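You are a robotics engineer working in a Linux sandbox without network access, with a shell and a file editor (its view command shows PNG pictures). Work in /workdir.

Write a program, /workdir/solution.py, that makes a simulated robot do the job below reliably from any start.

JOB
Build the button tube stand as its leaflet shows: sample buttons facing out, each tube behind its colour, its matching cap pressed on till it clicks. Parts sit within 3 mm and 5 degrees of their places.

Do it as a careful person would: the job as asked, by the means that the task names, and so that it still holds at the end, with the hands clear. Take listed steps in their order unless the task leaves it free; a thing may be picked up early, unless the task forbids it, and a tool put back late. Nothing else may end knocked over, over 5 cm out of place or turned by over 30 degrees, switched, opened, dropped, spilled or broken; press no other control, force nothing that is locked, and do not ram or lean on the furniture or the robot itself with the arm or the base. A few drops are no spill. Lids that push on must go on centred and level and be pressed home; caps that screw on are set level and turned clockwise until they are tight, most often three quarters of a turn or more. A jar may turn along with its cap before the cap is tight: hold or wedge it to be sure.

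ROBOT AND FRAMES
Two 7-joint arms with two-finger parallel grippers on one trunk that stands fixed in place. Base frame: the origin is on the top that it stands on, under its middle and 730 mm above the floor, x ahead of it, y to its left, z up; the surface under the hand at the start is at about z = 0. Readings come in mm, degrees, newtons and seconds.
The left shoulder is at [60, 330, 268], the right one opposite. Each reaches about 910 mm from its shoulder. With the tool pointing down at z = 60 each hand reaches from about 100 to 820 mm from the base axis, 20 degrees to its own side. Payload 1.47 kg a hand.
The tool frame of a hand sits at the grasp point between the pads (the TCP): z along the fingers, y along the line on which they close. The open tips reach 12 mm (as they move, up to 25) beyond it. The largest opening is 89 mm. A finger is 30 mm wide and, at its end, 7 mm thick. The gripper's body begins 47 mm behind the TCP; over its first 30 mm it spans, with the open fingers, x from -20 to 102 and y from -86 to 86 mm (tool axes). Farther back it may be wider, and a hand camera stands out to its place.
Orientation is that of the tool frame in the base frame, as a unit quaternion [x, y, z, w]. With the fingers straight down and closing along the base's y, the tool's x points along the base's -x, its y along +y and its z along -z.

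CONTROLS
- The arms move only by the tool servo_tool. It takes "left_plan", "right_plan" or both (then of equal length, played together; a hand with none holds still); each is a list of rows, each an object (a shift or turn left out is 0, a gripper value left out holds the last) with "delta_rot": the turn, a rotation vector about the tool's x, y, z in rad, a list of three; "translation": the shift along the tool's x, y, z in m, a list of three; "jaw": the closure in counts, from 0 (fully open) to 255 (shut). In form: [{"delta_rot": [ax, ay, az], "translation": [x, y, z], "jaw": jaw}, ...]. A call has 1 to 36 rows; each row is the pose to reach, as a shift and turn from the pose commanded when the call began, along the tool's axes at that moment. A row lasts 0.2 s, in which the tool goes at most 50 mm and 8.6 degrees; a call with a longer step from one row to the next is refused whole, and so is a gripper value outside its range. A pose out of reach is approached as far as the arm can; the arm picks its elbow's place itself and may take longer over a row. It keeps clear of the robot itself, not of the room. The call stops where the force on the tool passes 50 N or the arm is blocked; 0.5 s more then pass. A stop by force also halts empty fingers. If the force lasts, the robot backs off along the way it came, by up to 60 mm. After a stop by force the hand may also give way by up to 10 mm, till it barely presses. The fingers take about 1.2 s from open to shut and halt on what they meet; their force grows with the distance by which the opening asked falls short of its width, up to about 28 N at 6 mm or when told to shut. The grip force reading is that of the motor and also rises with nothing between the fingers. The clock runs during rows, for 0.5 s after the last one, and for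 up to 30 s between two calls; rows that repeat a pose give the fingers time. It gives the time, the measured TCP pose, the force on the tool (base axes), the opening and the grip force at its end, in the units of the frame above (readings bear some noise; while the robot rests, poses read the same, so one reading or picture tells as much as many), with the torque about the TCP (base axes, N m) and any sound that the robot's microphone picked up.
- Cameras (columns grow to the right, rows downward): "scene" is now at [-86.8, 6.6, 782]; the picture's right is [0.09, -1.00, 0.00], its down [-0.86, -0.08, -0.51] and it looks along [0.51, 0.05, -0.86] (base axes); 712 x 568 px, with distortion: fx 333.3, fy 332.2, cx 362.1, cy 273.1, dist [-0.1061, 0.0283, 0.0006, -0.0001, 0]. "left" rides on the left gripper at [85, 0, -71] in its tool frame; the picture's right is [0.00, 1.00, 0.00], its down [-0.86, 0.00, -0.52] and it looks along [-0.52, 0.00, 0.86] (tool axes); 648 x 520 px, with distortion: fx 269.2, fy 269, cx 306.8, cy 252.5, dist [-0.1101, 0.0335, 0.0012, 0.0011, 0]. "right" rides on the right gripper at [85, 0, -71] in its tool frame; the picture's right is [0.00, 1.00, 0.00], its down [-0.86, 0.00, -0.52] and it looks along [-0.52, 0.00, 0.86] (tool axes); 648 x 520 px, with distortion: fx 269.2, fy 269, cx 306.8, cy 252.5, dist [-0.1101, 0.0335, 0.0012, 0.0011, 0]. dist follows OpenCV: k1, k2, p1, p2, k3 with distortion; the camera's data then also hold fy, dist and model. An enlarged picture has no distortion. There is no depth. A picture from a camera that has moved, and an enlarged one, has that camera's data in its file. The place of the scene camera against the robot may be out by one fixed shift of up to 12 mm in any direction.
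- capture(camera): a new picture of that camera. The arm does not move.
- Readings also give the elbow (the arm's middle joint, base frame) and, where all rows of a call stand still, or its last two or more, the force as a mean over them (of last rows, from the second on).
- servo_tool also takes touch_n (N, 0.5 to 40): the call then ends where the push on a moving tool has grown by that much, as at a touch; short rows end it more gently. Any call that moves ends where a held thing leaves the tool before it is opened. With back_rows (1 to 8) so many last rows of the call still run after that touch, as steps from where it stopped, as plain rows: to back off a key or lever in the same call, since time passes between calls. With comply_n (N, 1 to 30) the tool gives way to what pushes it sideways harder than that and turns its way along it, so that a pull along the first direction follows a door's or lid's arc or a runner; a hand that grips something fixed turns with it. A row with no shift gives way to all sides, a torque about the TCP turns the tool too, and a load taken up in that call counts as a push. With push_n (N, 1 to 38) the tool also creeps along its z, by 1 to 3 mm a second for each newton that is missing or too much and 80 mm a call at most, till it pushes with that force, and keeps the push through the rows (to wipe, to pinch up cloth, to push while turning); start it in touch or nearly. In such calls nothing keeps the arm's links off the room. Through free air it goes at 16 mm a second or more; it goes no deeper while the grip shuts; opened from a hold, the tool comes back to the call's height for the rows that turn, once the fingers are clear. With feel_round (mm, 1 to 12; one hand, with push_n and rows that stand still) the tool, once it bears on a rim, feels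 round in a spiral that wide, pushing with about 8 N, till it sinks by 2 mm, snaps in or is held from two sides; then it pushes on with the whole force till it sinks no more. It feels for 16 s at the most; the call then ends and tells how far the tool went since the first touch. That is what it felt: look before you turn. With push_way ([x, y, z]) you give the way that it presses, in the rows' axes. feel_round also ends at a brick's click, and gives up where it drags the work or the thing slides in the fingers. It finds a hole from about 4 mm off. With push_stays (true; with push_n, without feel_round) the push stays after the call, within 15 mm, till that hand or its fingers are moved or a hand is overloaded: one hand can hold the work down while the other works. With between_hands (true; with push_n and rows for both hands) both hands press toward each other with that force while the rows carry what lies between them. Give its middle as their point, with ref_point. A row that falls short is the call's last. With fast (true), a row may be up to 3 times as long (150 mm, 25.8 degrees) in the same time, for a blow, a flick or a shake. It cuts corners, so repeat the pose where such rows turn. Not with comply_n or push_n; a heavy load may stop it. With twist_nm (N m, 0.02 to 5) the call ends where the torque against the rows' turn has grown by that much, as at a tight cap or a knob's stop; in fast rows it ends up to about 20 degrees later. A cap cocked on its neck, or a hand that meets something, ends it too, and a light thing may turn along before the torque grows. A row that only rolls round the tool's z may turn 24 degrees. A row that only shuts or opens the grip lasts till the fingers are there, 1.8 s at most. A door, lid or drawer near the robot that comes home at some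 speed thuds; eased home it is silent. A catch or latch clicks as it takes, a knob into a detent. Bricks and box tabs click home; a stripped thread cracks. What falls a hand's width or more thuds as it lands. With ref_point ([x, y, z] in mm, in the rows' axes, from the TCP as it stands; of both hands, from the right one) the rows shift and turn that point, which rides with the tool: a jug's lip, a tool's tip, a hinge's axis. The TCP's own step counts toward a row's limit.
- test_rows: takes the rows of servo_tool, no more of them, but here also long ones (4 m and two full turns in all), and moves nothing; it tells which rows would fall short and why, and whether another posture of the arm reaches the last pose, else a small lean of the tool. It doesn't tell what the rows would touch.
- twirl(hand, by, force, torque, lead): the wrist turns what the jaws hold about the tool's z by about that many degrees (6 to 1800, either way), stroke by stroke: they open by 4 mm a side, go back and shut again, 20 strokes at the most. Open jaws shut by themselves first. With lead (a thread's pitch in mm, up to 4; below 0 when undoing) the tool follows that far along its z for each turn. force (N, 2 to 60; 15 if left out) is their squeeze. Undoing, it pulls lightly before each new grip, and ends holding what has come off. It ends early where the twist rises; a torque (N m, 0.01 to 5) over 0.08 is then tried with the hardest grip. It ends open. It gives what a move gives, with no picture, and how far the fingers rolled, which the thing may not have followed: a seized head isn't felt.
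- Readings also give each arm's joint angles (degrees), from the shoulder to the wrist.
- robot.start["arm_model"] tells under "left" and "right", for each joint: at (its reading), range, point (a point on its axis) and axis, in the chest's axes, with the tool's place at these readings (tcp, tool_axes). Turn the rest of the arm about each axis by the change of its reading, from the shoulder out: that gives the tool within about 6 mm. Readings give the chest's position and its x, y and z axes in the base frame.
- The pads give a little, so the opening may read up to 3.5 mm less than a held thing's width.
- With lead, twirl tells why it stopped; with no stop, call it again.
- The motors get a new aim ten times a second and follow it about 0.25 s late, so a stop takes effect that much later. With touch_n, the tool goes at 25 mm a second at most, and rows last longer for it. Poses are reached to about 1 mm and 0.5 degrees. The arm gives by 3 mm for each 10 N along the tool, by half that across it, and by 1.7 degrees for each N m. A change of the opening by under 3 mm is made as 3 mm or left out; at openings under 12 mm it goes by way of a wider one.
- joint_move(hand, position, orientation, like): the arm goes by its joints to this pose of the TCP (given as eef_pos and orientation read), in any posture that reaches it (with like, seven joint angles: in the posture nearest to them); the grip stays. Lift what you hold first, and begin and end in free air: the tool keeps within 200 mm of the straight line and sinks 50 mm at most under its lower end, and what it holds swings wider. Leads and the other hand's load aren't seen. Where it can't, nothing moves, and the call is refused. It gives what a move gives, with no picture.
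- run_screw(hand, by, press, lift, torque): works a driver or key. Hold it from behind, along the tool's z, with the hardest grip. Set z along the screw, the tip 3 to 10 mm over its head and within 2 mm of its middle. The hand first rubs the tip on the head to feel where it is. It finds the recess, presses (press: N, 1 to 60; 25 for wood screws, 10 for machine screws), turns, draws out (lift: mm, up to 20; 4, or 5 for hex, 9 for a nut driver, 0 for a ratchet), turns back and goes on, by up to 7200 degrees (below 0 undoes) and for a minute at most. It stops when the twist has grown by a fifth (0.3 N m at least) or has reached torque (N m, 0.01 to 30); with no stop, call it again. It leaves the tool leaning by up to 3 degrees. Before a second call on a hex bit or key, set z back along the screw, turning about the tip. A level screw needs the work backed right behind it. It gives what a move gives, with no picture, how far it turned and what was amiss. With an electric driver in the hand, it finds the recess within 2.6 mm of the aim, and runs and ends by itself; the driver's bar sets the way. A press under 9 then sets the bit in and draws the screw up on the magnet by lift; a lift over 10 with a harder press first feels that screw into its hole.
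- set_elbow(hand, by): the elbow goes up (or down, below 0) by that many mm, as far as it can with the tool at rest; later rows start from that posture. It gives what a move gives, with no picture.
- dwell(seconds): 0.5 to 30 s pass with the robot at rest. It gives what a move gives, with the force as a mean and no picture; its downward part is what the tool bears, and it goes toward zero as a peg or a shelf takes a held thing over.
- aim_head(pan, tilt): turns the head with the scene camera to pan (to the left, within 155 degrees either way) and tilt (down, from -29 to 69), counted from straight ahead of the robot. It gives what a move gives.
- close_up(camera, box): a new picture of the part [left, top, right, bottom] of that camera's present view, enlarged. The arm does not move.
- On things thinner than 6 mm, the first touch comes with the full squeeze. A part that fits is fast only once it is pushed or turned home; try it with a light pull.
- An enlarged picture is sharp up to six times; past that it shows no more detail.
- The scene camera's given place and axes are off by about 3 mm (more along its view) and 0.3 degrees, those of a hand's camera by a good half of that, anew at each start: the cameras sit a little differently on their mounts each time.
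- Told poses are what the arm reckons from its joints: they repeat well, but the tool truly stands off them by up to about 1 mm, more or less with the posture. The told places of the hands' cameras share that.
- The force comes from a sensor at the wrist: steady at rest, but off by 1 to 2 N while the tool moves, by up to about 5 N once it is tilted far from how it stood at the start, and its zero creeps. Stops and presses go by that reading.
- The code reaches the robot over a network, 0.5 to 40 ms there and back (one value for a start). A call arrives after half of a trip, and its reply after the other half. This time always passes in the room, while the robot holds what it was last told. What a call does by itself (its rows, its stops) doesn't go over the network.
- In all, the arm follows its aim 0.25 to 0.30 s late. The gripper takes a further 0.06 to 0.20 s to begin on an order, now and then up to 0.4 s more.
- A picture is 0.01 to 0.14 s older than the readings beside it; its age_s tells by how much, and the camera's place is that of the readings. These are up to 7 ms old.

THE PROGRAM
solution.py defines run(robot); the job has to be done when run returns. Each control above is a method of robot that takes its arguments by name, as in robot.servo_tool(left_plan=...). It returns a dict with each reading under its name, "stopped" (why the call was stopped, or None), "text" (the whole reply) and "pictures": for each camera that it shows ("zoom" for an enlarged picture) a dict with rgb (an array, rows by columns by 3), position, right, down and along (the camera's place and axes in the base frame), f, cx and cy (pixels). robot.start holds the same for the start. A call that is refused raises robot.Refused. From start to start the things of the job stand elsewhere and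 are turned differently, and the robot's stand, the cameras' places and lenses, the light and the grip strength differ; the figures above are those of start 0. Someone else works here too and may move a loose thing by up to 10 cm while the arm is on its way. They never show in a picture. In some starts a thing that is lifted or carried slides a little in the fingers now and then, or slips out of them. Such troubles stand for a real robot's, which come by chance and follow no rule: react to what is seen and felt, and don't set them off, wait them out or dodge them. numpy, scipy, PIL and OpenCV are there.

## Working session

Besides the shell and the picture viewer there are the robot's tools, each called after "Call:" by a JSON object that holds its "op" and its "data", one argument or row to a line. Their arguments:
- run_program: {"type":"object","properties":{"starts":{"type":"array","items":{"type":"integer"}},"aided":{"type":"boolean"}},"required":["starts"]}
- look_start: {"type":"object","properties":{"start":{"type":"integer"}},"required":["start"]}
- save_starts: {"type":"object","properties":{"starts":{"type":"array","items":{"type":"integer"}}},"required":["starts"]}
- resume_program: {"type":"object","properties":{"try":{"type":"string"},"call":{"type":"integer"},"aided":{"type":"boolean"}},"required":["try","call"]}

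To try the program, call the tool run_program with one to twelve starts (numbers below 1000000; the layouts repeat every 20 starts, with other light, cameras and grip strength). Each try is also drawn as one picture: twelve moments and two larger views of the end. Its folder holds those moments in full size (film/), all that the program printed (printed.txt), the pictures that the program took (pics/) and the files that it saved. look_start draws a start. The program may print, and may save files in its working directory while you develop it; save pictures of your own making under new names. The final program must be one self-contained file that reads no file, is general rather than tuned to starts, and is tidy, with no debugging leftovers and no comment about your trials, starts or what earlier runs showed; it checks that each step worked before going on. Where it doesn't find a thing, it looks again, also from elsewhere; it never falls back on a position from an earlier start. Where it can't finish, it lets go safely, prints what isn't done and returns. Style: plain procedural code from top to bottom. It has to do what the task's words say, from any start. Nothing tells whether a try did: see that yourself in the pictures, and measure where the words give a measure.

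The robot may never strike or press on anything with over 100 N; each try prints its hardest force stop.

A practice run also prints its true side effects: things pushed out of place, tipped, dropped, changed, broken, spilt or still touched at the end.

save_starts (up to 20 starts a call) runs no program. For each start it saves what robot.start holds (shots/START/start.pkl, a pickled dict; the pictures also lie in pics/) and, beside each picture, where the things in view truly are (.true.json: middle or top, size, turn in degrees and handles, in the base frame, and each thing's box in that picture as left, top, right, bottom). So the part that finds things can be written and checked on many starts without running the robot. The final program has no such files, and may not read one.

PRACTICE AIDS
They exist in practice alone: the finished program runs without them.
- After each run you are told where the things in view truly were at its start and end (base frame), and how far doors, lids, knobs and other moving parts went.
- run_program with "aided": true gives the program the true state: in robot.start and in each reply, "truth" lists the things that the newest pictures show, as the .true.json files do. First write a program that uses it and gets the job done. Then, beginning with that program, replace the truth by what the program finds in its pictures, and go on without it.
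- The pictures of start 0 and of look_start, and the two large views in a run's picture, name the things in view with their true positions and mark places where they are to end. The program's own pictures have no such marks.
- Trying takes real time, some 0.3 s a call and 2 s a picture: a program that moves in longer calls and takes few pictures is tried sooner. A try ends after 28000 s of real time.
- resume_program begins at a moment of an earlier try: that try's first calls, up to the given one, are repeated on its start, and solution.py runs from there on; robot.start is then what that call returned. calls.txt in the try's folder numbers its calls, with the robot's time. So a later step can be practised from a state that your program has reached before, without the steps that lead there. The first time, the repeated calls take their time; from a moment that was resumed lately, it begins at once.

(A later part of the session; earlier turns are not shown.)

```bash
cd /workdir; grep -n "samples" runs/020_start*/log.txt | grep -v pic | cut -c1-230; awk '/== end piece/{c++} c>=1' runs/020_start32/log.txt | sed -n 1,135p | sed -E 's/ J \[[^]]*\]//; s/ +/ /g' | cut -c1-190
```

```text
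runs/020_start31/log.txt:39:   samples True shift [-13.49  -4.54  -2.11] {'left': array([ 84.7 ,  -0.89, -72.77]), 'right': array([ 84.52,  -0.36, -73.99])}
runs/020_start32/log.txt:39:   samples True shift [ 4.77 -4.96 -3.49] {'left': array([ 85.71,   0.34, -71.48]), 'right': array([ 86.68,  -1.26, -73.54])}
runs/020_start33/log.txt:39:   samples True shift [-10.66  -6.77  -1.09] {'left': array([ 85.71,   1.48, -72.34]), 'right': array([ 85.11,   0.31, -72.21])}
runs/020_start34/log.txt:39:   samples True shift [ 4.64  4.92 -1.13] {'left': array([ 85.12,  -0.05, -73.24]), 'right': array([ 86.39,   1.75, -69.41])}
runs/020_start35/log.txt:39:   samples True shift [ 7.08 -0.41  0.63] {'left': array([ 85.97,   0.73, -71.07]), 'right': array([ 86.19,  -0.79, -73.43])}
runs/020_start36/log.txt:39:   samples True shift [-3.4   6.   -1.09] {'left': array([ 85.19,   0.98, -75.31]), 'right': array([ 85.28,   0.4 , -72.89])}
runs/020_start37/log.txt:39:   samples True shift [13.8  -0.3  -7.07] {'left': array([ 83.1 ,   0.65, -70.48]), 'right': array([ 84.13,  -0.07, -73.93])}
runs/020_start39/log.txt:39:   samples True shift [ 8.32 -5.83 -8.43] {'left': array([ 83.52,  -0.21, -71.91]), 'right': array([ 84.46,   0.17, -69.1 ])}
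runs/020_start40/log.txt:39:   samples True shift [-6.28 12.02 -2.28] {'left': array([ 86.87,  -1.05, -70.81]), 'right': array([ 85.43,   1.12, -73.24])}
runs/020_start41/log.txt:39:   samples True shift [-5.71  1.2  -3.63] {'left': array([ 83.35,  -0.74, -69.1 ]), 'right': array([ 84.67,   0.4 , -72.08])}
runs/020_start42/log.txt:39:   samples True shift [ 7.36  6.   -6.61] {'left': array([ 85.5 ,  -0.18, -71.54]), 'right': array([ 86.1 ,   0.81, -71.24])}
== end piece
 18 r 58.2 joint at [269.7 45.4 205. ] hd 179.9 ln 0.1 F [0.1, 0.0, 0.0] w 88.8 
 19 r 59.9 servo at [269.3 44.7 155.2] hd 179.9 ln 0.2 F [-0.2, -0.1, -0.1] w 40.8 
 20 r 62.2 servo at [269.7 45.1 110.8] hd 179.9 ln 0.2 F [-0.1, 0.1, 0.3] w 40.8 {'touch_n': 6} 
 pic 21 008_end_piece_pick_right
 track end piece sup 0.89 moved [-0.09 -0.59 -0. ] err [-0.45 -0.51 -0.5 ] yaw 0.25 tilt 0.0/0
 22 r 63.2 servo at [269.6 45. 110.6] hd 179.9 ln 0.2 F [-0.2, 0.1, 0.4] w 40.8 
 23 r 65.2 servo at [269.4 44.6 75.4] hd 180.2 ln 0.0 F [0.0, 0.1, 0.2] w 40.8 {'touch_n': 6} 
 24 r 66.8 servo at [269.4 44.6 75.3] hd 180.2 ln 0.1 F [-0.1, 0.1, 0.3] w 12.0 
 25 r 67.9 servo at [269.3 44.6 116.6] hd 180.2 ln 0.0 F [0.0, -0.2, -0.3] w 12.0 
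 26 r 69.2 servo at [260.1 -47.2 115.4] hd 180.2 ln 0.0 F [-0.1, 0.1, -0.4] w 12.0 
 pic 27 009_end_piece_set_in_right
 hold end piece [-0.34 -0. 30.88] err [-1.26 -1.2 13.52] yaw 0.16 tilt 0.4/3
 track base sup 0.91 moved [-0.21 -0.56 -0. ] no truth
 28 r 70.7 servo at [303. -47.3 115.5] hd 180.1 ln 0.0 F [-0.3, -0.3, -0.2] w 12.0 
 29 r 71.4 servo at [302.2 -47.3 115.2] hd 180.1 ln 0.0 F [0.0, -0.1, -0.2] w 12.0 
 30 r 72.5 servo at [301.8 -47.2 111.9] hd 180.2 ln 0.0 F [-0.1, 0.3, -0.2] w 12.0 {'touch_n': 5} stopped in row 1 (right hand): the force on the tool changed by as muc 
 31 r 73.6 servo at [301.9 -46.8 111.7] hd 180.2 ln 0.1 F [0.0, 0.3, 0.4] w 12.0 {'touch_n': 12} stopped in row 1 (right hand): the force on the tool changed by as muc 
 32 r 86.8 servo at [296.3 -47.8 102.9] hd 179.8 ln 0.7 F [0.4, 0.2, 0.5] w 12.0 {'push_n': 8, 'feel_round': 4} stopped in row 2 (right hand): it sank and bears again, or is held fro 
 RIM end_piece
 33 r 87.8 servo at [296.1 -47.6 102.7] hd 179.8 ln 0.6 F [-0.1, 0.9, 0.2] w 12.0 {'touch_n': 5} stopped in row 1 (right hand): the force on the tool changed by as muc 
 34 r 88.9 servo at [296.2 -47.6 101.6] hd 179.8 ln 0.5 F [-0.2, 0.7, -2.0] w 12.0 {'touch_n': 12} stopped in row 1 (right hand): the force on the tool changed by as muc 
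 35 r 106.0 servo at [293.1 -50.8 96.1] hd 179.8 ln 1.1 F [4.0, -1.5, 8.9] w 12.0 {'push_n': 8, 'feel_round': 4} 
 RIM end_piece
 36 r 107.0 servo at [293.5 -50.4 96. ] hd 179.8 ln 0.9 F [0.1, -0.2, 0.8] w 12.0 {'touch_n': 5} stopped in row 1 (right hand): the force on the tool changed by as muc 
 37 r 108.0 servo at [293.4 -50.1 96. ] hd 179.8 ln 0.9 F [0.0, 0.0, 0.6] w 12.0 {'touch_n': 12} stopped in row 1 (right hand): the force on the tool changed by as muc 
 !! lower_into end piece False
 38 r 109.0 servo at [292.9 -50.8 116.4] hd 179.8 ln 1.0 F [0.1, -0.2, -0.3] w 12.0 
 39 r 109.9 servo at [259.9 -48. 116.6] hd 180.3 ln 0.2 F [0.1, -0.2, -0.5] w 12.0 
 pic 40 010_end_piece_set_in_right
 hold end piece [-0.12 0. 40.13] err [-0.12 -0.05 0.48] yaw 0.28 tilt 0.4/1
 track base sup 0.94 moved [-7.03 -2.7 -0. ] no truth
 41 r 111.2 servo at [294.5 -50.6 116.5] hd 180.2 ln 0.1 F [0.3, -0.2, -0.3] w 12.0 
 42 r 112.9 servo at [294.3 -49.8 96. ] hd 180.3 ln 0.2 F [0.0, 0.1, 0.7] w 12.0 {'touch_n': 5} stopped in row 2 (right hand): the force on the tool changed by as muc 
 43 r 114.1 servo at [294.3 -49.9 95.9] hd 180.3 ln 0.2 F [-0.1, -0.1, 0.2] w 26.0 
 44 r 115.2 servo at [293.7 -50.5 140.9] hd 180.2 ln 0.2 F [0.2, -0.4, -0.2] w 26.0 
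 pic 45 011_end_piece_set_in_right
 track base sup 0.95 moved [-0.17 -0.08 -0. ] no truth
 check end piece True err [-0.31 -0.14 -0. ] yaw 0.43 tilt 0.0/0
== end piece
 46 r 116.4 servo at [293.3 -50.3 155. ] hd 180.3 ln 0.2 F [0.3, -0.1, -0.1] w 26.0 
 47 r 119.1 servo at [ 270.9 -444.8 154.5] hd 180.9 ln 0.3 F [0.0, -0.1, -0.2] w 40.0 
 48 r 121.4 servo at [ 269.8 -444.6 110.6] hd 180.8 ln 0.3 F [0.0, 0.1, 0.0] w 40.0 {'touch_n': 6} 
 pic 49 012_end_piece_pick_right
 track end piece sup 0.90 moved [-0.78 0.15 -0. ] err [-0.42 0.25 -0.5 ] yaw 0.38 tilt 0.0/0
 50 r 122.5 servo at [ 270.1 -444.6 110.8] hd 180.3 ln 0.5 F [-0.1, -0.1, -0.2] w 40.0 
 51 r 124.4 servo at [ 269.9 -444.6 75.2] hd 180.3 ln 0.2 F [0.2, 0.1, -0.1] w 40.0 {'touch_n': 6} 
 52 r 126.0 servo at [ 270.7 -444.7 75.2] hd 180.3 ln 0.2 F [0.2, 0.0, -0.3] w 12.0 
 53 r 127.1 servo at [ 270. -444.8 116.3] hd 180.3 ln 0.2 F [-0.1, -0.1, -0.7] w 12.0 
 54 r 128.3 servo at [ 253.7 -356.3 116.5] hd 180.3 ln 0.0 F [0.3, 0.0, -0.2] w 12.0 
 pic 55 013_end_piece_set_in_right
 hold end piece [-0.99 0. 30.66] err [-0.32 -0.3 -0.16] yaw 0.44 tilt 0.4/0
 track base sup 0.88 moved [-0.66 0.23 -0. ] no truth
 56 r 129.8 servo at [ 296.6 -356.3 116.1] hd 180.3 ln 0.2 F [-0.1, -0.1, -0.3] w 12.0 
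 57 r 131.9 servo at [ 296.6 -356.3 85.9] hd 180.3 ln 0.1 F [-0.4, 0.0, 0.8] w 12.0 {'touch_n': 5} stopped in row 2 (right hand): the force on the tool changed by as muc 
 58 r 133.1 servo at [ 296.6 -356.3 85.9] hd 180.3 ln 0.1 F [0.1, -0.2, 0.1] w 26.0 
 59 r 134.2 servo at [ 296.5 -356.4 131.4] hd 180.3 ln 0.1 F [0.3, 0.2, -0.2] w 26.0 
 pic 60 014_end_piece_set_in_right
 track base sup 0.95 moved [ 0.22 -0.19 -0. ] no truth
 check end piece True err [-0.53 -0.1 -0. ] yaw 0.40 tilt 0.0/0
== holed plate
 61 r 135.4 servo at [ 296.1 -356.4 155.3] hd 180.3 ln 0.0 F [0.3, -0.1, -0.1] w 26.0 
 62 r 138.3 servo at [ 404.8 -199.5 154.7] hd 90.2 ln 0.3 F [0.1, 0.0, -0.1] w 68.0 
 63 r 142.1 servo at [ 405. -199.4 74.1] hd 90.2 ln 0.2 F [0.0, -0.1, -0.1] w 68.0 {'touch_n': 6} 
 pic 64 015_holed_plate_pick_right
 track holed plate sup 0.87 moved [-0.89 -0.19 -0. ] err [-0.79 -0.08 -0. ] yaw 0.07 tilt 0.0/0
 65 r 143.2 servo at [ 404.2 -200. 74.1] hd 90.2 ln 0.2 F [0.1, -0.2, -0.2] w 68.0 
 66 r 145.1 servo at [ 403.9 -200. 38.4] hd 90.3 ln 0.2 F [0.3, 0.1, 0.0] w 68.0 {'touch_n': 6} 
 67 r 147.0 servo at [ 403.8 -200.1 39.2] hd 90.3 ln 0.2 F [-0.1, 0.2, 0.0] w 52.0 
 68 r 148.6 servo at [ 403.6 -200.3 125.8] hd 90.2 ln 0.4 F [-0.1, -0.2, -1.2] w 52.0 
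 69 r 149.5 servo at [ 364. -202.5 125.4] hd 90.3 ln 0.1 F [0.5, -0.1, -1.0] w 52.0 
 pic 70 016_holed_plate_set_in_right
 hold holed plate [ 0.2 0.01 12.51] err [-1. -0.72 0.89] yaw 0.32 tilt 0.4/0
 track base sup 0.93 moved [ 0.47 -0.43 -0. ] no truth
 71 r 151.2 servo at [ 295.1 -203.7 124.9] hd 90.3 ln 0.1 F [0.3, -0.1, -1.0] w 52.0 
 72 r 153.1 servo at [ 295.4 -202.8 103.1] hd 90.4 ln 0.4 F [0.0, 0.3, -0.3] w 52.0 {'touch_n': 5} stopped in row 2 (right hand): the force on the tool changed by as muc 
 73 r 154.3 servo at [ 295.1 -202.7 98.7] hd 90.5 ln 0.3 F [0.2, 0.1, -1.1] w 52.0 {'touch_n': 12} stopped in row 1 (right hand): the force on the tool changed by as muc 
 74 r 172.2 servo at [ 298.8 -204.9 91. ] hd 91.5 ln 0.2 F [-1.2, 4.7, 6.6] w 52.0 {'push_n': 8, 'feel_round': 4} 
 RIM holed_plate
 75 r 174.2 servo at [ 298.7 -204.6 90.9] hd 91.5 ln 0.2 F [0.0, -0.1, -0.2] w 66.0 
 76 r 175.4 servo at [ 297.4 -207.4 132.1] hd 90.8 ln 0.3 F [0.2, 0.0, -0.2] w 66.0 
 pic 77 017_holed_plate_set_in_right
 track base sup 0.89 moved [ 3.41 1.4 -0. ] no truth
 check holed plate True err [-0.73 -1.97 -0. ] yaw 0.19 tilt 0.0/0
== sample strip
 78 r 176.5 servo at [ 297. -207.5 155.1] hd 90.8 ln 0.3 F [0.2, -0.1, -0.2] w 66.0 
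 79 r 178.2 servo at [ 488.5 -199.9 154.5] hd 89.9 ln 0.2 F [0.1, 0.1, 0.0] w 30.0 
 80 r 181.3 servo at [ 487.1 -200.1 91.1] hd 89.9 ln 0.2 F [0.1, 0.4, 0.0] w 30.0 {'touch_n': 6} 
 pic 81 018_sample_strip_pick_right
 track sample strip sup 0.76 moved [-0.38 0.82 0. ] err [-0.62 0.8 0. ] yaw 0.10 tilt 0.0/0
 82 r 182.3 servo at [ 487.9 -198.9 91.5] hd 90.4 ln 0.5 F [0.0, 0.2, 0.2] w 30.0 
 83 r 184.2 servo at [ 487. -199.2 55.5] hd 89.8 ln 0.1 F [0.1, -0.1, -0.1] w 30.0 {'touch_n': 6} 
 84 r 185.6 servo at [ 487. -199.2 55.5] hd 90.0 ln 0.1 F [0.0, -0.1, -0.1] w 10.4 
 85 r 187.1 servo at [ 486.9 -199.5 155.2] hd 89.8 ln 0.1 F [0.3, 0.0, -0.7] w 10.4 
 86 r 189.5 servo at [ 227.7 -204.7 154.3] hd 91.1 ln 0.2 F [0.0, 0.0, -0.6] w 10.4 
 pic 87 019_sample_strip_set_in_right
 hold sample strip [ 0.03 -2.15 24.49] err [-0.1 -0.83 -0.19] yaw 0.20 tilt 0.5/0
 track holed plate sup 0.89 moved [ 0.69 0.33 -0. ] err [-0.03 -1.64 -0. ] yaw 0.35 tilt 0.0/0
 88 r 190.9 servo at [ 251. -201.9 155.3] hd 91.2 ln 0.3 F [-0.2, 0.1, -0.6] w 10.4 
 89 r 191.7 servo at [ 250.6 -202.7 153.5] hd 91.2 ln 0.1 F [-0.3, 0.0, -0.6] w 10.4 
 90 r 193.0 servo at [ 250.6 -201.6 95.2] hd 91.6 ln 3.1 F [-0.1, 0.3, -0.8] w 10.4 
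 91 r 194.2 servo at [ 251. -202.1 79.7] hd 91.6 ln 2.8 F [0.3, 1.0, 1.6] w 10.4 {'touch_n': 4} 
 92 r 195.3 servo at [ 252.3 -204.3 79.1] hd 91.6 ln 3.1 F [0.3, -1.5, 3.1] w 10.4 {'touch_n': 6} stopped in row 1 (right hand): the force on the tool changed by as muc 
 93 r 196.3 servo at [ 252.1 -204.3 79.3] hd 91.5 ln 2.8 F [-0.3, 0.3, 0.7] w 10.4 {'touch_n': 8} stopped in row 1 (right hand): the force on the tool changed by as muc 
 94 r 197.2 servo at [ 251.9 -204.1 78.8] hd 91.6 ln 2.8 F [0.1, 0.7, 0.3] w 10.4 {'touch_n': 5} stopped in row 1 (right hand): the force on the tool changed by as muc 
 95 r 198.3 servo at [ 251.8 -203.8 78.7] hd 91.6 ln 2.9 F [0.3, 0.0, 0.1] w 10.4 {'touch_n': 12} stopped in row 1 (right hand): the force on the tool changed by as muc 
 96 r 203.1 servo at [ 248.7 -206.6 71.5] hd 91.4 ln 1.6 F [0.2, -0.3, 1.4] w 10.4 {'push_n': 8, 'feel_round': 4} stopped in row 2 (right hand): it sank and bears again, or is held fro 
 RIM sample_strip
 97 r 204.0 servo at [ 248.7 -206.6 71.5] hd 91.4 ln 1.6 F [-0.1, -0.4, 1.0] w 10.4 {'touch_n': 5} stopped in row 1 (right hand): the force on the tool changed by as muc 
 98 r 205.0 servo at [ 248.9 -206.4 71.4] hd 91.4 ln 1.6 F [0.0, -0.5, 0.7] w 10.4 {'touch_n': 12} stopped in row 1 (right hand): the force on the tool changed by as muc 
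 99 r 221.9 servo at [ 248.7 -205.6 70.6] hd 91.9 ln 1.9 F [-1.3, -3.0, 6.6] w 10.8 {'push_n': 8, 'feel_round': 4} 
 RIM sample_strip
 100 r 223.3 servo at [ 248.6 -205.8 70.5] hd 91.8 ln 1.9 F [0.0, 0.2, -0.1] w 14.8 
 101 r 224.5 servo at [ 247.1 -206.1 113.1] hd 91.3 ln 1.6 F [0.2, 0.2, -0.3] w 14.8 
 pic 102 020_sample_strip_set_in_right
 !! set_in sample strip False
 check sample strip False err [ 0.98 2.24 -7. ] yaw 0.35 tilt 0.0/3
 103 r 225.5 servo at [ 246.8 -206.4 155.5] hd 91.1 ln 1.6 F [0.1, -0.1, -0.3] w 14.8 
 104 r 228.5 servo at [ 328. -201.9 219.7] hd 180.0 ln 0.3 F [-0.3, -0.2, -0.3] w 88.4 
 pic 105 021_sample_strip_build_in_right
 track holed plate sup 0.91 moved [-1.06 1.35 -0. ] err [ 0.9 -0.29 -0. ] yaw 0.27 tilt 0.0/0
 106 r 232.5 joint at [ 299.8 -449.9 330.4] hd 270.0 ln 0.2 F [0.2, 0.0, 0.0] w 88.4 
 107 l 235.9 joint at [ 252.1 -239.4 220.1] hd 89.8 ln 0.0 F [0.2, 0.2, -1.0] w 88.8 
 108 l 237.5 servo at [ 250.8 -240.1 220.4] hd 89.8 ln 0.0 F [0.3, 0.2, -0.8] w 88.8 
 pic 109 022_sample_strip_relocate_left
 110 l 240.5 servo at [ 286.8 -204.7 220. ] hd 180.2 ln 0.3 F [0.0, 0.5, -0.5] w 88.8 
 pic 111 023_sample_strip_relocate_left
 112 l 243.6 servo at [ 250.7 -169.9 219.9] hd 269.8 ln 0.4 F [0.1, 0.2, -0.7] w 88.8 
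 pic 113 024_sample_strip_relocate_left
 114 l 249.7 joint at [300.4 450.4 330.2] hd 90.0 ln 0.2 F [0.0, 0.5, -0.8] w 88.8 
 pic 115 025_sample_strip_relocate_scene
 search sample strip merit 0.41 (array([ 252.23, -205.55, 48.53]), array([-2.82, -0.61, 1.44])) err [ 0.23 -0.6 0.51] yaw 0.44 tilt 2.9/3
 !! relocate sample strip True
 !! found_in_seat sample strip False
 grip (True, 30, np.float64(0.0), np.float64(-7.0))
```

```bash
cd /workdir; awk '/== end piece/{c++} c>=1' runs/020_start32/log.txt | sed -n '136,330p' | grep -v "joint at\| pic " | sed -E 's/ J \[[^]]*\]//; s/ +/ /g; s/stopped in row . \(\w+ hand\)://; s/np.float64//g' | cut -c1-150
```

```text
 117 l 261.4 servo at [ 249.8 -203. 155.2] hd 91.6 ln 2.6 F [0.1, 0.3, -0.9] w 30.4 
 118 l 263.8 servo at [ 249.3 -202.6 108.6] hd 91.6 ln 2.6 F [0.1, 0.3, -0.6] w 30.4 {'touch_n': 6} 
 track sample strip sup 0.81 moved [-0.12 2.17 0.03] err [0.11 1.58 0.54] yaw 0.41 tilt 2.9/3
 120 l 264.8 servo at [ 249.2 -200.3 108.6] hd 91.6 ln 2.6 F [-0.1, 0.4, -0.7] w 30.4 
 121 l 265.9 servo at [ 248.8 -201.1 106.1] hd 91.5 ln 2.5 F [-0.4, 0.4, -0.7] w 30.0 {'touch_n': 6}  the force on the tool changed by as much 
 122 l 266.7 servo at [ 250. -200. 108.7] hd 91.6 ln 3.0 F [0.0, 0.7, -0.7] w 30.4 
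 !! pick sample strip False
 !! take sample strip False
 123 l 268.0 servo at [ 249.6 -199.1 205. ] hd 91.5 ln 3.1 F [0.1, 0.4, -0.8] w 30.4 
 126 r 275.0 servo at [ 325.6 -200.4 220.2] hd 180.1 ln 0.2 F [0.0, 0.1, 0.0] w 88.4 
 track holed plate sup 0.91 moved [ 0.02 -0.02 -0. ] err [-0.08 -0.31 -0. ] yaw 0.29 tilt 0.0/0
 130 l 283.8 servo at [ 252.3 -239. 220.2] hd 90.0 ln 0.1 F [-0.1, 0.4, -1.0] w 88.0 
 132 l 286.8 servo at [ 287. -203.1 220. ] hd 180.1 ln 0.3 F [-0.1, 0.5, -0.6] w 88.0 
 134 l 289.8 servo at [ 252.4 -168.4 219.9] hd 270.2 ln 0.1 F [0.0, 0.3, -0.9] w 88.0 
 search sample strip merit 0.40 (array([ 252.25, -205.75, 48.66]), array([-2.85, -0.55, 1.44])) err [ 0.25 -0.8 0.64] yaw 0.44 tilt 2.9/3
 !! relocate sample strip True
 !! found_in_seat sample strip False
 grip (True, 30, (0.0), (-9.1))
 139 l 309.1 servo at [ 249.3 -203.3 155.3] hd 271.6 ln 2.7 F [-0.5, 0.3, -0.6] w 30.0 
 140 l 311.5 servo at [ 249.5 -203. 108.8] hd 271.6 ln 2.7 F [-0.3, 0.2, -0.7] w 30.0 {'touch_n': 6} 
 track sample strip sup 0.80 moved [-0.04 -0.39 0.03] err [ 0.21 -1.19 0.67] yaw 0.40 tilt 2.9/3
 142 l 312.4 servo at [ 249.6 -202.7 108.7] hd 271.6 ln 3.2 F [-0.4, 0.3, -0.7] w 30.0 
 143 l 313.5 servo at [ 249.4 -202.9 105.7] hd 271.5 ln 3.0 F [-0.5, 0.8, -0.1] w 30.0 {'touch_n': 6}  the force on the tool changed by as much 
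 144 l 314.2 servo at [ 250.3 -203.3 109. ] hd 271.6 ln 3.1 F [-0.1, 0.3, -0.8] w 30.0 
 !! pick sample strip False
 !! take sample strip False
 145 l 315.6 servo at [ 249.9 -202.9 204.8] hd 271.6 ln 3.1 F [-0.3, 0.4, -0.9] w 30.0 
 148 r 326.1 servo at [ 325.7 -200.6 220.3] hd 179.9 ln 0.2 F [-0.1, -0.1, -0.2] w 88.4 
 track holed plate sup 0.93 moved [-0.01 -0.04 -0. ] err [-0.08 -0.35 -0. ] yaw 0.25 tilt 0.0/0
 152 l 336.2 servo at [ 252.1 -241.2 219.8] hd 90.2 ln 0.1 F [-0.4, 0.4, -1.0] w 88.4 
 154 l 339.3 servo at [ 287.4 -206.2 219.7] hd 180.0 ln 0.1 F [-0.7, 1.0, -0.8] w 88.4 
 156 l 342.3 servo at [ 251.8 -170.9 219.8] hd 270.2 ln 0.3 F [-0.2, 0.3, -0.7] w 88.4 
 search sample strip merit 0.38 (array([ 252.28, -205.62, 48.47]), array([-2.87, -0.76, 1.42])) err [ 0.28 -0.66 0.45] yaw 0.42 tilt 3.0/3
 !! relocate sample strip True
 !! found_in_seat sample strip False
 grip (True, 17.3, (1.0), (-0.8))
 161 l 358.6 servo at [ 249.1 -202.2 155.5] hd 91.5 ln 2.9 F [-0.5, 0.1, -0.7] w 17.6 
 162 l 361.0 servo at [ 249.6 -203.1 108. ] hd 91.5 ln 2.9 F [-0.4, 0.2, -0.8] w 17.6 {'touch_n': 6} 
 track sample strip sup 0.80 moved [ 0.29 -3.86 0.03] err [ 0.57 -4.53 0.48] yaw 0.45 tilt 2.9/3
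 164 l 361.9 servo at [ 249.2 -206.1 108.3] hd 91.5 ln 3.0 F [-0.1, 0.3, -0.9] w 17.6 
 165 l 363.2 servo at [ 249.3 -206.8 100.2] hd 91.5 ln 3.0 F [-0.4, 0.5, 0.0] w 17.6 {'touch_n': 6}  the force on the tool changed by as much 
 166 l 363.9 servo at [ 250.1 -206.8 108.7] hd 91.5 ln 3.2 F [-0.4, 0.1, -0.9] w 17.6 
 !! pick sample strip False
 !! take sample strip False
 167 l 365.3 servo at [ 250.1 -206.2 204.6] hd 91.5 ln 3.2 F [0.3, 0.3, -1.1] w 17.6 
 170 r 372.4 servo at [ 325.9 -200.7 220.1] hd 180.1 ln 0.3 F [0.2, 0.0, -0.1] w 88.4 
 track holed plate sup 0.90 moved [ 0.26 -0.26 -0. ] err [ 0.17 -0.61 -0. ] yaw 0.26 tilt 0.0/0
 174 l 382.9 servo at [ 252. -244.7 220. ] hd 90.0 ln 0.1 F [-0.6, 0.0, -0.6] w 88.0 
 176 l 386.0 servo at [ 287.5 -208.9 220.7] hd 180.2 ln 0.2 F [-0.4, 0.2, -0.8] w 88.0 
 178 l 389.0 servo at [ 252.5 -174.6 219.4] hd 269.8 ln 0.2 F [-0.4, 0.2, -0.7] w 88.0 
 search sample strip merit 0.41 (array([ 252.09, -205.5 , 48.84]), array([-2.86, -0.24, 1.41])) err [ 0.09 -0.55 0.83] yaw 0.41 tilt 2.9/3
 !! relocate sample strip True
 !! found_in_seat sample strip False
 grip (True, 17.3, (1.3), (-2.8))
 183 l 408.5 servo at [ 249.9 -202. 154.6] hd 271.2 ln 3.0 F [-0.4, 0.2, -0.7] w 17.2 
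 184 l 410.9 servo at [ 249.6 -202.7 108.7] hd 271.2 ln 3.0 F [-0.3, 0.5, -0.9] w 17.2 {'touch_n': 6} 
 track sample strip sup 0.81 moved [-0.04 -0.73 0.04] err [ 0.05 -1.28 0.87] yaw 0.37 tilt 2.9/3
 186 l 411.9 servo at [ 249.2 -203.5 109.1] hd 271.3 ln 2.8 F [0.0, 0.5, -0.8] w 17.2 
 187 l 413.8 servo at [ 250.1 -205.1 73.7] hd 271.3 ln 2.8 F [-0.5, 0.6, -1.0] w 17.2 {'touch_n': 6} 
 188 l 415.0 servo at [ 250.2 -205.1 73.7] hd 271.3 ln 2.8 F [-0.3, 0.6, -0.6] w 10.4 
 by_top True
 189 l 416.5 servo at [ 249.6 -204.8 162.4] hd 271.3 ln 2.8 F [-0.2, 0.2, -1.3] w 10.4 
 190 l 417.5 servo at [ 227.5 -202.3 162.5] hd 271.3 ln 0.1 F [-0.4, 0.7, -1.5] w 10.4 
 hold sample strip [ 0.07 2.13 24.85] err [-0.34 -1.21 0.65] yaw 0.32 tilt 0.4/0
 track holed plate sup 0.95 moved [ 0.01 0.83 -0. ] err [-0.82 0.21 -0. ] yaw 0.38 tilt 0.0/0
 192 l 419.1 servo at [ 250.2 -201.3 163. ] hd 271.3 ln 0.1 F [-0.2, 0.3, -1.5] w 10.4 
 193 l 420.6 servo at [ 250.3 -202.1 94.8] hd 271.4 ln 3.2 F [-0.6, 0.4, -1.7] w 10.4 
 194 l 421.8 servo at [ 250.2 -202.2 79.4] hd 271.4 ln 3.2 F [-0.4, 0.5, -1.3] w 10.4 {'touch_n': 4} 
 195 l 422.6 servo at [ 249.8 -198.9 78.7] hd 271.3 ln 3.3 F [0.0, -2.7, -0.5] w 10.4 {'touch_n': 6} 
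 196 l 423.7 servo at [ 249.9 -198.8 66.7] hd 271.5 ln 0.2 F [-2.0, -2.0, 0.0] w 10.4 {'touch_n': 8} 
 197 l 424.6 servo at [ 250.4 -198.2 66.6] hd 271.5 ln 0.5 F [-0.8, 0.2, 0.5] w 14.4 
 198 l 425.8 servo at [ 250.1 -198.9 111.5] hd 271.5 ln 0.2 F [-0.3, 0.2, -0.9] w 14.8 
 track holed plate sup 0.90 moved [ 0.61 2.35 -0. ] err [-0.2 0.56 -0. ] yaw 0.27 tilt 0.0/0
 check sample strip True err [ 0.81 -0.5 -0. ] yaw 0.27 tilt 0.0/0
== blue tube
 200 l 427.6 servo at [ 250. -198.6 204.4] hd 271.5 ln 0.2 F [-0.4, -0.1, -1.3] w 14.8 
 202 l 433.4 servo at [349.3 165.2 154.6] hd 100.9 ln 0.2 F [-0.3, 0.3, -0.8] w 42.8 
 203 l 434.7 servo at [348.5 165.6 135. ] hd 100.9 ln 0.2 F [-0.4, 0.3, -0.7] w 42.4 {'touch_n': 6} 
 track blue tube sup 0.69 moved [ 0.51 -0.05 -0. ] err [-0.14 0.11 -0. ] yaw 0.00 tilt 0.0/0
 205 l 436.0 servo at [350. 165. 135.4] hd 100.9 ln 0.4 F [-0.4, 0.1, -0.9] w 42.8 
 206 l 437.9 servo at [349.4 164.9 99.5] hd 100.9 ln 0.4 F [-0.6, 0.3, -0.8] w 42.4 {'touch_n': 6} 
 207 l 439.3 servo at [349.4 164.9 99.5] hd 100.9 ln 0.4 F [-0.3, 0.5, -0.7] w 27.6 
 208 l 441.1 servo at [350.2 164.7 206.8] hd 100.9 ln 0.4 F [-0.4, 0.5, -1.2] w 27.2 
 209 l 443.8 servo at [ 360.2 -154.1 207.4] hd 91.5 ln 0.3 F [-0.3, 0.2, -1.5] w 27.2 
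 210 l 445.0 servo at [ 298. -154.7 206.4] hd 91.1 ln 0.1 F [-0.5, 0.4, -1.3] w 27.2 
 hold blue tube [-0.31 -0. 45.48] err [ 0.07 0.49 14.92] yaw 0.00 tilt 0.4/1
 track holed plate sup 0.85 moved [-0.09 0.83 0. ] err [-0.29 1.39 -0. ] yaw 0.23 tilt 0.0/0
 212 l 446.7 servo at [ 299. -197.5 206.4] hd 91.1 ln 0.1 F [-0.1, 0.3, -1.1] w 27.2 
 213 l 450.9 servo at [ 298.7 -197.1 124.9] hd 91.1 ln 0.2 F [-0.4, 0.3, 0.0] w 27.2 {'touch_n': 5}  the force on the tool changed by as much 
 214 l 452.1 servo at [ 298.9 -198.1 124.8] hd 91.1 ln 0.4 F [-0.5, -1.1, -0.3] w 27.2 {'touch_n': 12}  the force on the tool changed by as much 
 215 l 469.2 servo at [ 299.8 -198.8 123.7] hd 90.8 ln 0.2 F [-2.3, 1.3, 8.2] w 27.2 {'push_n': 8, 'feel_round': 4} 
 RIM blue_tube
 216 l 470.8 servo at [ 300. -198.6 123.9] hd 91.0 ln 0.2 F [-0.4, 0.2, -0.9] w 42.4 
 217 l 472.0 servo at [ 299.5 -197. 163.2] hd 91.5 ln 0.1 F [-0.4, 0.1, -0.8] w 42.4 
 !! set_in blue tube False
 check blue tube False err [-1.29 0.39 -0. ] yaw 0.00 tilt 0.0/0
 219 l 473.0 servo at [ 299.6 -196.8 204.3] hd 91.3 ln 0.1 F [0.4, 0.3, -1.5] w 42.4 
 222 r 480.1 servo at [ 326.8 -196.6 220.2] hd 180.0 ln 0.3 F [0.0, -0.2, 0.1] w 88.4 
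 track holed plate sup 0.85 moved [ 0.34 -1.6 -0. ] err [ 0.05 -0.22 -0. ] yaw 0.12 tilt 0.0/0
 226 l 488.5 servo at [ 300. -233.7 220. ] hd 90.0 ln 0.2 F [-0.4, 0.3, -0.7] w 88.4 
 228 l 491.5 servo at [ 334.2 -198.4 220.1] hd 180.3 ln 0.1 F [-0.4, 0.5, -1.2] w 88.4 
 230 l 494.5 servo at [ 300.6 -162.7 220.4] hd 270.2 ln 0.2 F [-0.3, 0.1, -0.3] w 88.4 
 search blue tube merit 0.33 (array([ 311.25, -202.18, 68.95]), array([ 12.29, -15.03, -63.02])) err [11.25 -5.18 4.95] yaw 0.00 tilt 19.3/0
 !! relocate blue tube True
 !! found_in_seat blue tube False
 grip (True, 42, (2.6), (13.2))
 235 r 510.5 servo at [ 286.7 -191.5 155.1] hd 163.0 ln 19.3 F [-0.1, -0.3, 0.0] w 42.0 
 236 r 511.5 servo at [ 286.4 -192. 145.7] hd 163.1 ln 19.4 F [-0.1, -0.1, -0.3] w 42.0 {'touch_n': 6} 
 track blue tube sup 0.52 moved [-2.33 -0.18 -0. ] err [ 8.92 -5.36 4.95] yaw 0.00 tilt 19.3/0
 238 r 512.7 servo at [ 284.3 -191.3 145.7] hd 163.1 ln 19.4 F [0.0, -0.1, -0.2] w 42.0 
 239 r 514.6 servo at [ 294.5 -197. 112.1] hd 163.0 ln 19.3 F [-0.1, -0.3, 0.0] w 42.0 {'touch_n': 6} 
 240 r 516.0 servo at [ 294.9 -196.1 111.9] hd 163.1 ln 19.3 F [0.2, 1.6, 0.0] w 28.0 
 hold blue tube [-0.2 -0. 45.78] err [ 8.61 -4.01 4.62] yaw 0.00 tilt 19.3/1
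 by_top True
 242 r 517.9 servo at [ 294.3 -195.6 190.5] hd 163.0 ln 19.4 F [0.0, 0.0, -0.9] w 28.0 
 243 r 520.5 servo at [ 360.5 -154.8 192.3] hd 92.4 ln 0.3 F [-0.2, 0.0, -0.8] w 28.0 
 244 r 521.8 servo at [ 298. -156.4 192.6] hd 92.1 ln 0.1 F [0.2, 0.3, -0.4] w 27.6 
 hold blue tube [ 0.08 -0. 45.8 ] err [ -0.95 -11.6 0.8 ] yaw 0.00 tilt 0.4/19
 track holed plate sup 0.87 moved [-0.25 -1.11 0. ] err [-0.2 -1.32 -0. ] yaw 0.09 tilt 0.0/0
 246 r 523.4 servo at [ 298.4 -199.6 192.4] hd 90.1 ln 0.2 F [-0.1, 0.3, -0.4] w 27.6 
 247 r 525.0 servo at [ 299.6 -199. 175.7] hd 90.1 ln 0.2 F [-0.4, -0.6, 0.8] w 27.6 {'touch_n': 5}  the force on the tool changed by as muc 
 248 r 526.2 servo at [ 299.7 -198.5 175.6] hd 90.1 ln 0.1 F [-0.1, -0.7, 0.6] w 27.6 {'touch_n': 12}  the force on the tool changed by as muc 
 249 r 543.3 servo at [ 302.8 -201.4 174.7] hd 91.6 ln 0.6 F [-0.4, 0.3, 8.7] w 27.6 {'push_n': 8, 'feel_round': 4} 
 RIM blue_tube
 !! lower_into blue tube False
 250 r 544.1 servo at [ 301.1 -202.1 186.1] hd 91.6 ln 0.2 F [0.2, -0.1, -0.7] w 27.6 
 251 r 545.2 servo at [ 361.1 -155.5 190.7] hd 90.2 ln 0.3 F [0.1, -0.1, -0.7] w 27.6 
 252 r 546.4 servo at [ 297.7 -157.2 190. ] hd 90.2 ln 0.3 F [0.4, 0.2, -0.9] w 27.6 
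 hold blue tube [ 0.31 -0. 45.82] err [ -0.24 -11.75 0.19] yaw 0.00 tilt 0.5/20
 track holed plate sup 0.87 moved [ 0.59 1.5 -0. ] err [-0.61 -0.83 -0. ] yaw 0.10 tilt 0.0/0
 254 r 548.0 servo at [ 298.5 -197.6 190.6] hd 90.1 ln 0.1 F [0.2, 0.3, -0.7] w 27.6 
 255 r 548.9 servo at [ 299.4 -197.5 190. ] hd 90.0 ln 0.0 F [0.1, 0.0, -0.6] w 27.6 
 256 r 550.5 servo at [ 299.9 -197.9 175.3] hd 90.1 ln 0.2 F [-0.6, -0.9, 0.8] w 27.6 {'touch_n': 5}  the force on the tool changed by as muc 
 257 r 551.6 servo at [ 299.3 -197.6 175.2] hd 90.1 ln 0.2 F [-0.3, -0.9, 1.1] w 27.6 {'touch_n': 12}  the force on the tool changed by as muc 
 258 r 568.8 servo at [ 298.3 -200.7 174.2] hd 90.8 ln 0.5 F [0.7, -2.2, 8.2] w 27.6 {'push_n': 8, 'feel_round': 4} 
 RIM blue_tube
```

```bash
cd /workdir; for s in 33 35 36 39 41 42; do echo "#### $s"; grep -B9 -A2 "RIM" runs/020_start$s/log.txt | grep -v "joint at\| pic " | sed -E 's/ J \[[^]]*\]//; s/ +/ /g; s/stopped in row . \(\w+ hand\)://; s/the force on the tool.*/T/; s/np.float64//g; s/servo at//' | cut -c1-150; done; grep REFUSED runs/020*/log.txt
```

```text
#### 33
 25 l 61.1  [ 219.3 -245.1 117.1] hd 180.3 ln 0.1 F [0.1, -0.1, -0.3] w 11.9 
 26 l 62.5  [ 210.4 -152.8 115.9] hd 180.3 ln 0.1 F [-0.2, -0.1, -0.2] w 11.9 
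 hold end piece [-0.18 -0. 31.18] err [-0.91 0.22 -0.28] yaw 0.31 tilt 0.4/0
 track base sup 0.88 moved [-0.68 -0.5 0. ] no truth
 28 l 65.5  [ 252.2 -153.8 115.7] hd 179.9 ln 0.3 F [0.0, -0.2, -0.1] w 11.9 
 29 l 67.1  [ 251.5 -153.6 97.8] hd 179.8 ln 0.4 F [-0.2, 0.2, 0.1] w 11.9 {'touch_n': 5}  T
 30 l 68.3  [ 251.3 -153.8 97.2] hd 179.8 ln 0.3 F [0.0, -0.1, -0.2] w 11.9 {'touch_n': 12}  T
 31 l 86.1  [ 253. -154.2 85.9] hd 179.8 ln 0.4 F [1.8, 1.5, 8.9] w 11.9 {'push_n': 8, 'feel_round': 4} 
 RIM end_piece
 32 l 87.7  [ 253.1 -154. 85.8] hd 179.8 ln 0.3 F [0.1, -0.1, 0.2] w 25.9 
 33 l 88.9  [ 250.2 -152.5 126.2] hd 179.8 ln 0.3 F [-0.1, -0.1, -0.1] w 25.9 
#### 35
 track holed plate sup 0.92 moved [ 0.88 -0.64 0. ] err [0.63 0.38 0. ] yaw -0.04 tilt 0.0/0
 75 l 135.9  [205.1 -0.6 154.5] hd 90.0 ln 0.0 F [0.2, -0.1, -0.2] w 10.5 
 76 l 137.2  [204.3 0.4 94.8] hd 90.1 ln 3.2 F [0.1, -0.1, -0.4] w 10.5 
 77 l 138.4  [203.9 -0.2 79.4] hd 90.0 ln 3.0 F [-0.3, 0.0, -0.4] w 10.5 {'touch_n': 4} 
 78 l 139.2  [204.3 -2.6 77.1] hd 90.1 ln 3.2 F [-0.2, 3.7, 1.0] w 10.5 {'touch_n': 6} 
 79 l 140.1  [203.6 -2.9 68.4] hd 90.2 ln 0.3 F [-0.1, 1.6, 1.1] w 10.5 {'touch_n': 8} 
 80 l 141.0  [203.6 -2.9 68.3] hd 90.2 ln 0.2 F [-0.1, 2.5, 2.1] w 10.5 {'touch_n': 5}  T
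 81 l 142.1  [203.8 -3. 68.3] hd 90.2 ln 0.2 F [0.2, -0.2, 0.8] w 10.5 {'touch_n': 12}  T
 82 l 159.0  [203.9 -3.4 66.7] hd 90.3 ln 0.2 F [-0.5, 0.7, 9.3] w 10.8 {'push_n': 8, 'feel_round': 4} 
 RIM sample_strip
 83 l 160.4  [203.6 -3.4 66.8] hd 90.3 ln 0.3 F [-0.1, -0.1, 0.8] w 14.3 
 84 l 161.6  [203.8 -1.5 108.5] hd 89.9 ln 0.2 F [0.1, -0.1, 0.5] w 14.3 
#### 36
 track holed plate sup 0.90 moved [ 0.62 -0.39 0. ] err [ 1.01 0.15 -0. ] yaw -0.08 tilt 0.0/0
 75 r 130.7  [ 256. -150.4 154.4] hd 89.9 ln 0.1 F [-0.5, 0.0, -0.6] w 10.6 
 76 r 132.0  [ 255.8 -149.5 94.8] hd 90.0 ln 2.8 F [-0.4, 0.0, -0.6] w 10.6 
 77 r 133.2  [ 256.2 -148.2 80. ] hd 90.2 ln 2.3 F [-0.2, 1.2, 1.8] w 10.6 {'touch_n': 4} 
 78 r 134.3  [ 256.3 -152.3 79.5] hd 89.6 ln 3.2 F [-0.5, -1.1, 3.2] w 10.6 {'touch_n': 6}  T
 79 r 135.2  [ 256.4 -151.3 80.2] hd 89.5 ln 2.9 F [-0.5, 1.3, 1.3] w 10.6 {'touch_n': 8}  T
 80 r 136.2  [ 255.9 -151.4 79. ] hd 89.5 ln 3.0 F [0.0, 0.3, 0.8] w 10.6 {'touch_n': 5}  T
 81 r 137.3  [ 256.2 -151.3 79. ] hd 89.5 ln 3.0 F [0.2, 0.6, 0.7] w 10.6 {'touch_n': 12}  T
 82 r 142.0  [ 253.4 -153.4 71.7] hd 90.2 ln 1.7 F [0.0, 0.3, 0.7] w 10.6 {'push_n': 8, 'feel_round': 4}  it sank and bears again, or is held fro 
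 RIM sample_strip
 83 r 142.9  [ 253.4 -153.4 71.7] hd 90.2 ln 1.7 F [-0.5, -0.1, 1.0] w 10.6 {'touch_n': 5}  T
 84 r 143.9  [ 253.7 -153.1 71.5] hd 90.2 ln 1.7 F [-0.3, 0.5, 0.5] w 10.6 {'touch_n': 12}  T
 85 r 154.2  [ 254.7 -151.1 63.8] hd 89.7 ln 2.3 F [-0.5, -0.5, 1.3] w 10.6 {'push_n': 8, 'feel_round': 4}  it sank and bears again, or is held fro 
 RIM sample_strip
 86 r 155.1  [ 254.3 -151. 64.2] hd 89.6 ln 2.5 F [-2.4, 0.2, 1.5] w 13.9 
 87 r 156.2  [ 253.4 -152.9 108.7] hd 89.7 ln 2.4 F [-0.3, 0.2, -0.2] w 14.5 
#### 39
 track holed plate sup 0.93 moved [0.59 0.01 0. ] err [0.15 0.22 0. ] yaw 0.01 tilt 0.0/0
 77 r 142.7  [205. 1.2 154.6] hd 89.8 ln 0.0 F [-0.1, 0.2, -0.2] w 10.6 
 78 r 144.1  [203.8 2.3 94.4] hd 90.1 ln 2.9 F [0.1, 0.2, -0.4] w 10.6 
 79 r 145.3  [203.8 2.5 79.4] hd 90.1 ln 2.9 F [-0.1, 0.2, -0.4] w 10.6 {'touch_n': 4} 
 80 r 146.1  [203.7 -2.2 77.5] hd 90.2 ln 3.0 F [0.1, 0.6, -0.3] w 10.6 {'touch_n': 6} 
 81 r 147.3  [203.8 -0.6 73.4] hd 90.3 ln 1.6 F [-0.2, 0.8, 2.2] w 10.6 {'touch_n': 8}  T
 82 r 148.2  [203.5 -0.8 72.7] hd 90.2 ln 1.2 F [-0.3, -0.9, 1.4] w 10.6 {'touch_n': 5}  T
 83 r 149.3  [203.4 -1.1 72.6] hd 90.2 ln 1.6 F [-0.6, -0.6, 1.1] w 10.6 {'touch_n': 12}  T
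 84 r 164.7  [206.9 -5.6 65.4] hd 90.2 ln 1.0 F [-0.4, 0.0, 0.8] w 10.6 {'push_n': 8, 'feel_round': 4}  it sank and bears again, or is held fro 
 RIM sample_strip
 85 r 165.7  [206.7 -5.6 65.7] hd 90.2 ln 1.0 F [-1.0, 0.4, 0.7] w 14.5 
 86 r 166.9  [206.8 -6.2 110.6] hd 90.2 ln 1.0 F [-0.4, 0.0, -0.1] w 14.5 
#### 41
 25 l 63.0  [ 271.1 -193.8 117.5] hd 180.1 ln 0.4 F [0.9, -0.1, 0.2] w 12.0 
 26 l 64.3  [ 260.6 -103.3 116.1] hd 180.0 ln 0.4 F [0.4, 0.4, -0.1] w 12.0 
 hold end piece [-0.64 0.01 31.28] err [ 0.8 -0.27 -0.18] yaw 0.10 tilt 0.5/0
 track base sup 0.87 moved [-0.07 0.51 -0. ] no truth
 28 l 65.8  [ 302.7 -103.1 116.1] hd 180.1 ln 0.3 F [0.3, 0.0, -0.2] w 12.0 
 29 l 67.5  [ 303. -102.9 98.2] hd 180.1 ln 0.3 F [0.4, 0.0, -0.2] w 12.0 {'touch_n': 5}  T
 30 l 68.6  [ 303.1 -103.4 97.7] hd 180.1 ln 0.3 F [0.4, 0.1, -0.4] w 12.0 {'touch_n': 12}  T
 31 l 86.3  [ 304. -103.2 86.5] hd 179.5 ln 0.5 F [0.5, 3.2, 9.8] w 12.0 {'push_n': 8, 'feel_round': 4} 
 RIM end_piece
 32 l 87.9  [ 303.8 -103. 86.4] hd 179.4 ln 0.2 F [0.2, -0.1, 0.0] w 26.0 
 33 l 89.1  [ 301.8 -103. 127.2] hd 179.9 ln 0.5 F [0.3, 0.0, -0.1] w 26.0 
--
 77 l 150.3  [254.3 50.5 153.4] hd 89.8 ln 0.1 F [-0.1, -0.2, -0.5] w 10.3 
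 78 l 151.1  [253.8 49.2 154.1] hd 89.8 ln 0.2 F [0.4, -0.2, -0.5] w 10.3 
 79 l 152.4  [254.7 50.2 94.9] hd 89.8 ln 3.0 F [0.1, 0.1, -0.6] w 10.3 
 80 l 153.7  [254.8 51.3 78.6] hd 90.0 ln 2.8 F [1.1, -0.2, -0.6] w 10.3 {'touch_n': 4} 
 81 l 154.4  [254.9 45.5 77.2] hd 90.0 ln 3.1 F [2.4, 0.7, -0.6] w 10.3 {'touch_n': 6} 
 82 l 155.6  [255.1 47.1 73.1] hd 89.8 ln 0.8 F [0.2, 0.2, 1.3] w 10.3 {'touch_n': 8}  T
 83 l 156.6  [255.4 47.2 72.6] hd 89.8 ln 1.4 F [0.7, 0.0, 0.4] w 10.3 {'touch_n': 5}  T
 84 l 157.7  [255.5 47. 72.5] hd 89.8 ln 1.6 F [0.1, -0.5, 0.2] w 10.3 {'touch_n': 12}  T
 85 l 162.3  [254.8 46.2 65.5] hd 90.0 ln 0.7 F [0.2, -0.2, 1.0] w 10.3 {'push_n': 8, 'feel_round': 4}  it sank and bears again, or is held from 
 RIM sample_strip
 86 l 163.2  [254.6 46.3 65.5] hd 90.0 ln 0.7 F [-0.3, -0.1, 0.1] w 14.5 
 87 l 164.4  [254.8 46.8 110.5] hd 90.0 ln 0.7 F [0.2, 0.2, -0.1] w 14.5 
--
 290 r 489.6  [365.8 12.3 159.5] hd 90.6 ln 0.1 F [0.7, 0.1, -0.2] w 32.9 
 291 r 490.8  [304.5 11.4 160.4] hd 90.6 ln 0.0 F [0.0, 0.5, 0.0] w 32.9 
 hold white cap [-0.65 -0. 16.45] no truth
 track holed plate sup 0.76 moved [-0.49 0.09 0. ] err [-0.48 -0.65 -0. ] yaw 0.01 tilt 0.0/0
 293 r 492.3  [304.6 -30.8 160.2] hd 91.1 ln 0.0 F [-0.1, 0.3, 0.0] w 32.9 
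 294 r 494.3  [305.1 -30.9 133.5] hd 91.1 ln 0.0 F [-0.1, 0.3, 0.4] w 32.9 {'touch_n': 5}  T
 295 r 495.4  [305. -29.7 134.7] hd 91.3 ln 0.0 F [0.0, 0.2, 3.0] w 32.9 {'touch_n': 12}  T
 296 r 499.8  [304.8 -31.6 124.5] hd 91.1 ln 0.3 F [-0.1, 0.4, 1.1] w 32.9 {'push_n': 8, 'feel_round': 4}  it sank and bears again, or is held fro 
 RIM white_cap
 297 r 500.9  [306.3 -28.6 121.3] hd 91.3 ln 0.7 F [-3.7, -1.6, 18.9] w 32.9 {'touch_n': 22} snap
 298 r 501.6  [305.6 -29.3 121. ] hd 91.3 ln 0.7 F [-2.3, -0.2, 13.0] w 32.9 
#### 42
 25 r 59.4  [220.8 244.3 115.3] hd 180.2 ln 0.2 F [-0.3, -0.7, -0.1] w 12.0 
 26 r 60.8  [210.5 154.2 115.5] hd 180.2 ln 0.1 F [0.0, -0.6, 0.1] w 12.0 
 hold end piece [-0.14 -0. 30.2 ] err [ 0.36 -0.85 0.3 ] yaw -0.76 tilt 0.4/0
 track base sup 0.87 moved [-0.71 -0.84 -0. ] no truth
 28 r 62.3  [252.8 152.7 115.2] hd 179.7 ln 0.2 F [-0.1, -0.3, -0.2] w 12.0 
 29 r 64.0  [253. 153.1 97.7] hd 179.8 ln 0.2 F [0.0, -0.6, 0.2] w 12.0 {'touch_n': 5}  T
 30 r 65.2  [253.2 153.4 96.9] hd 179.8 ln 0.2 F [-0.2, 0.0, 0.0] w 12.0 {'touch_n': 12}  T
 31 r 82.9  [253.6 154.4 85.8] hd 180.5 ln 0.3 F [-5.1, -1.2, 9.4] w 12.0 {'push_n': 8, 'feel_round': 4} 
 RIM end_piece
 32 r 84.3  [253.6 154.3 85.8] hd 180.3 ln 0.4 F [0.2, -0.3, 0.1] w 26.0 
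 33 r 85.5  [255.6 152.1 126.1] hd 179.9 ln 0.0 F [0.5, 0.2, 0.1] w 26.0 
runs/020_start39/log.txt:   REFUSED joint_move it found no way there; nothing moved
```

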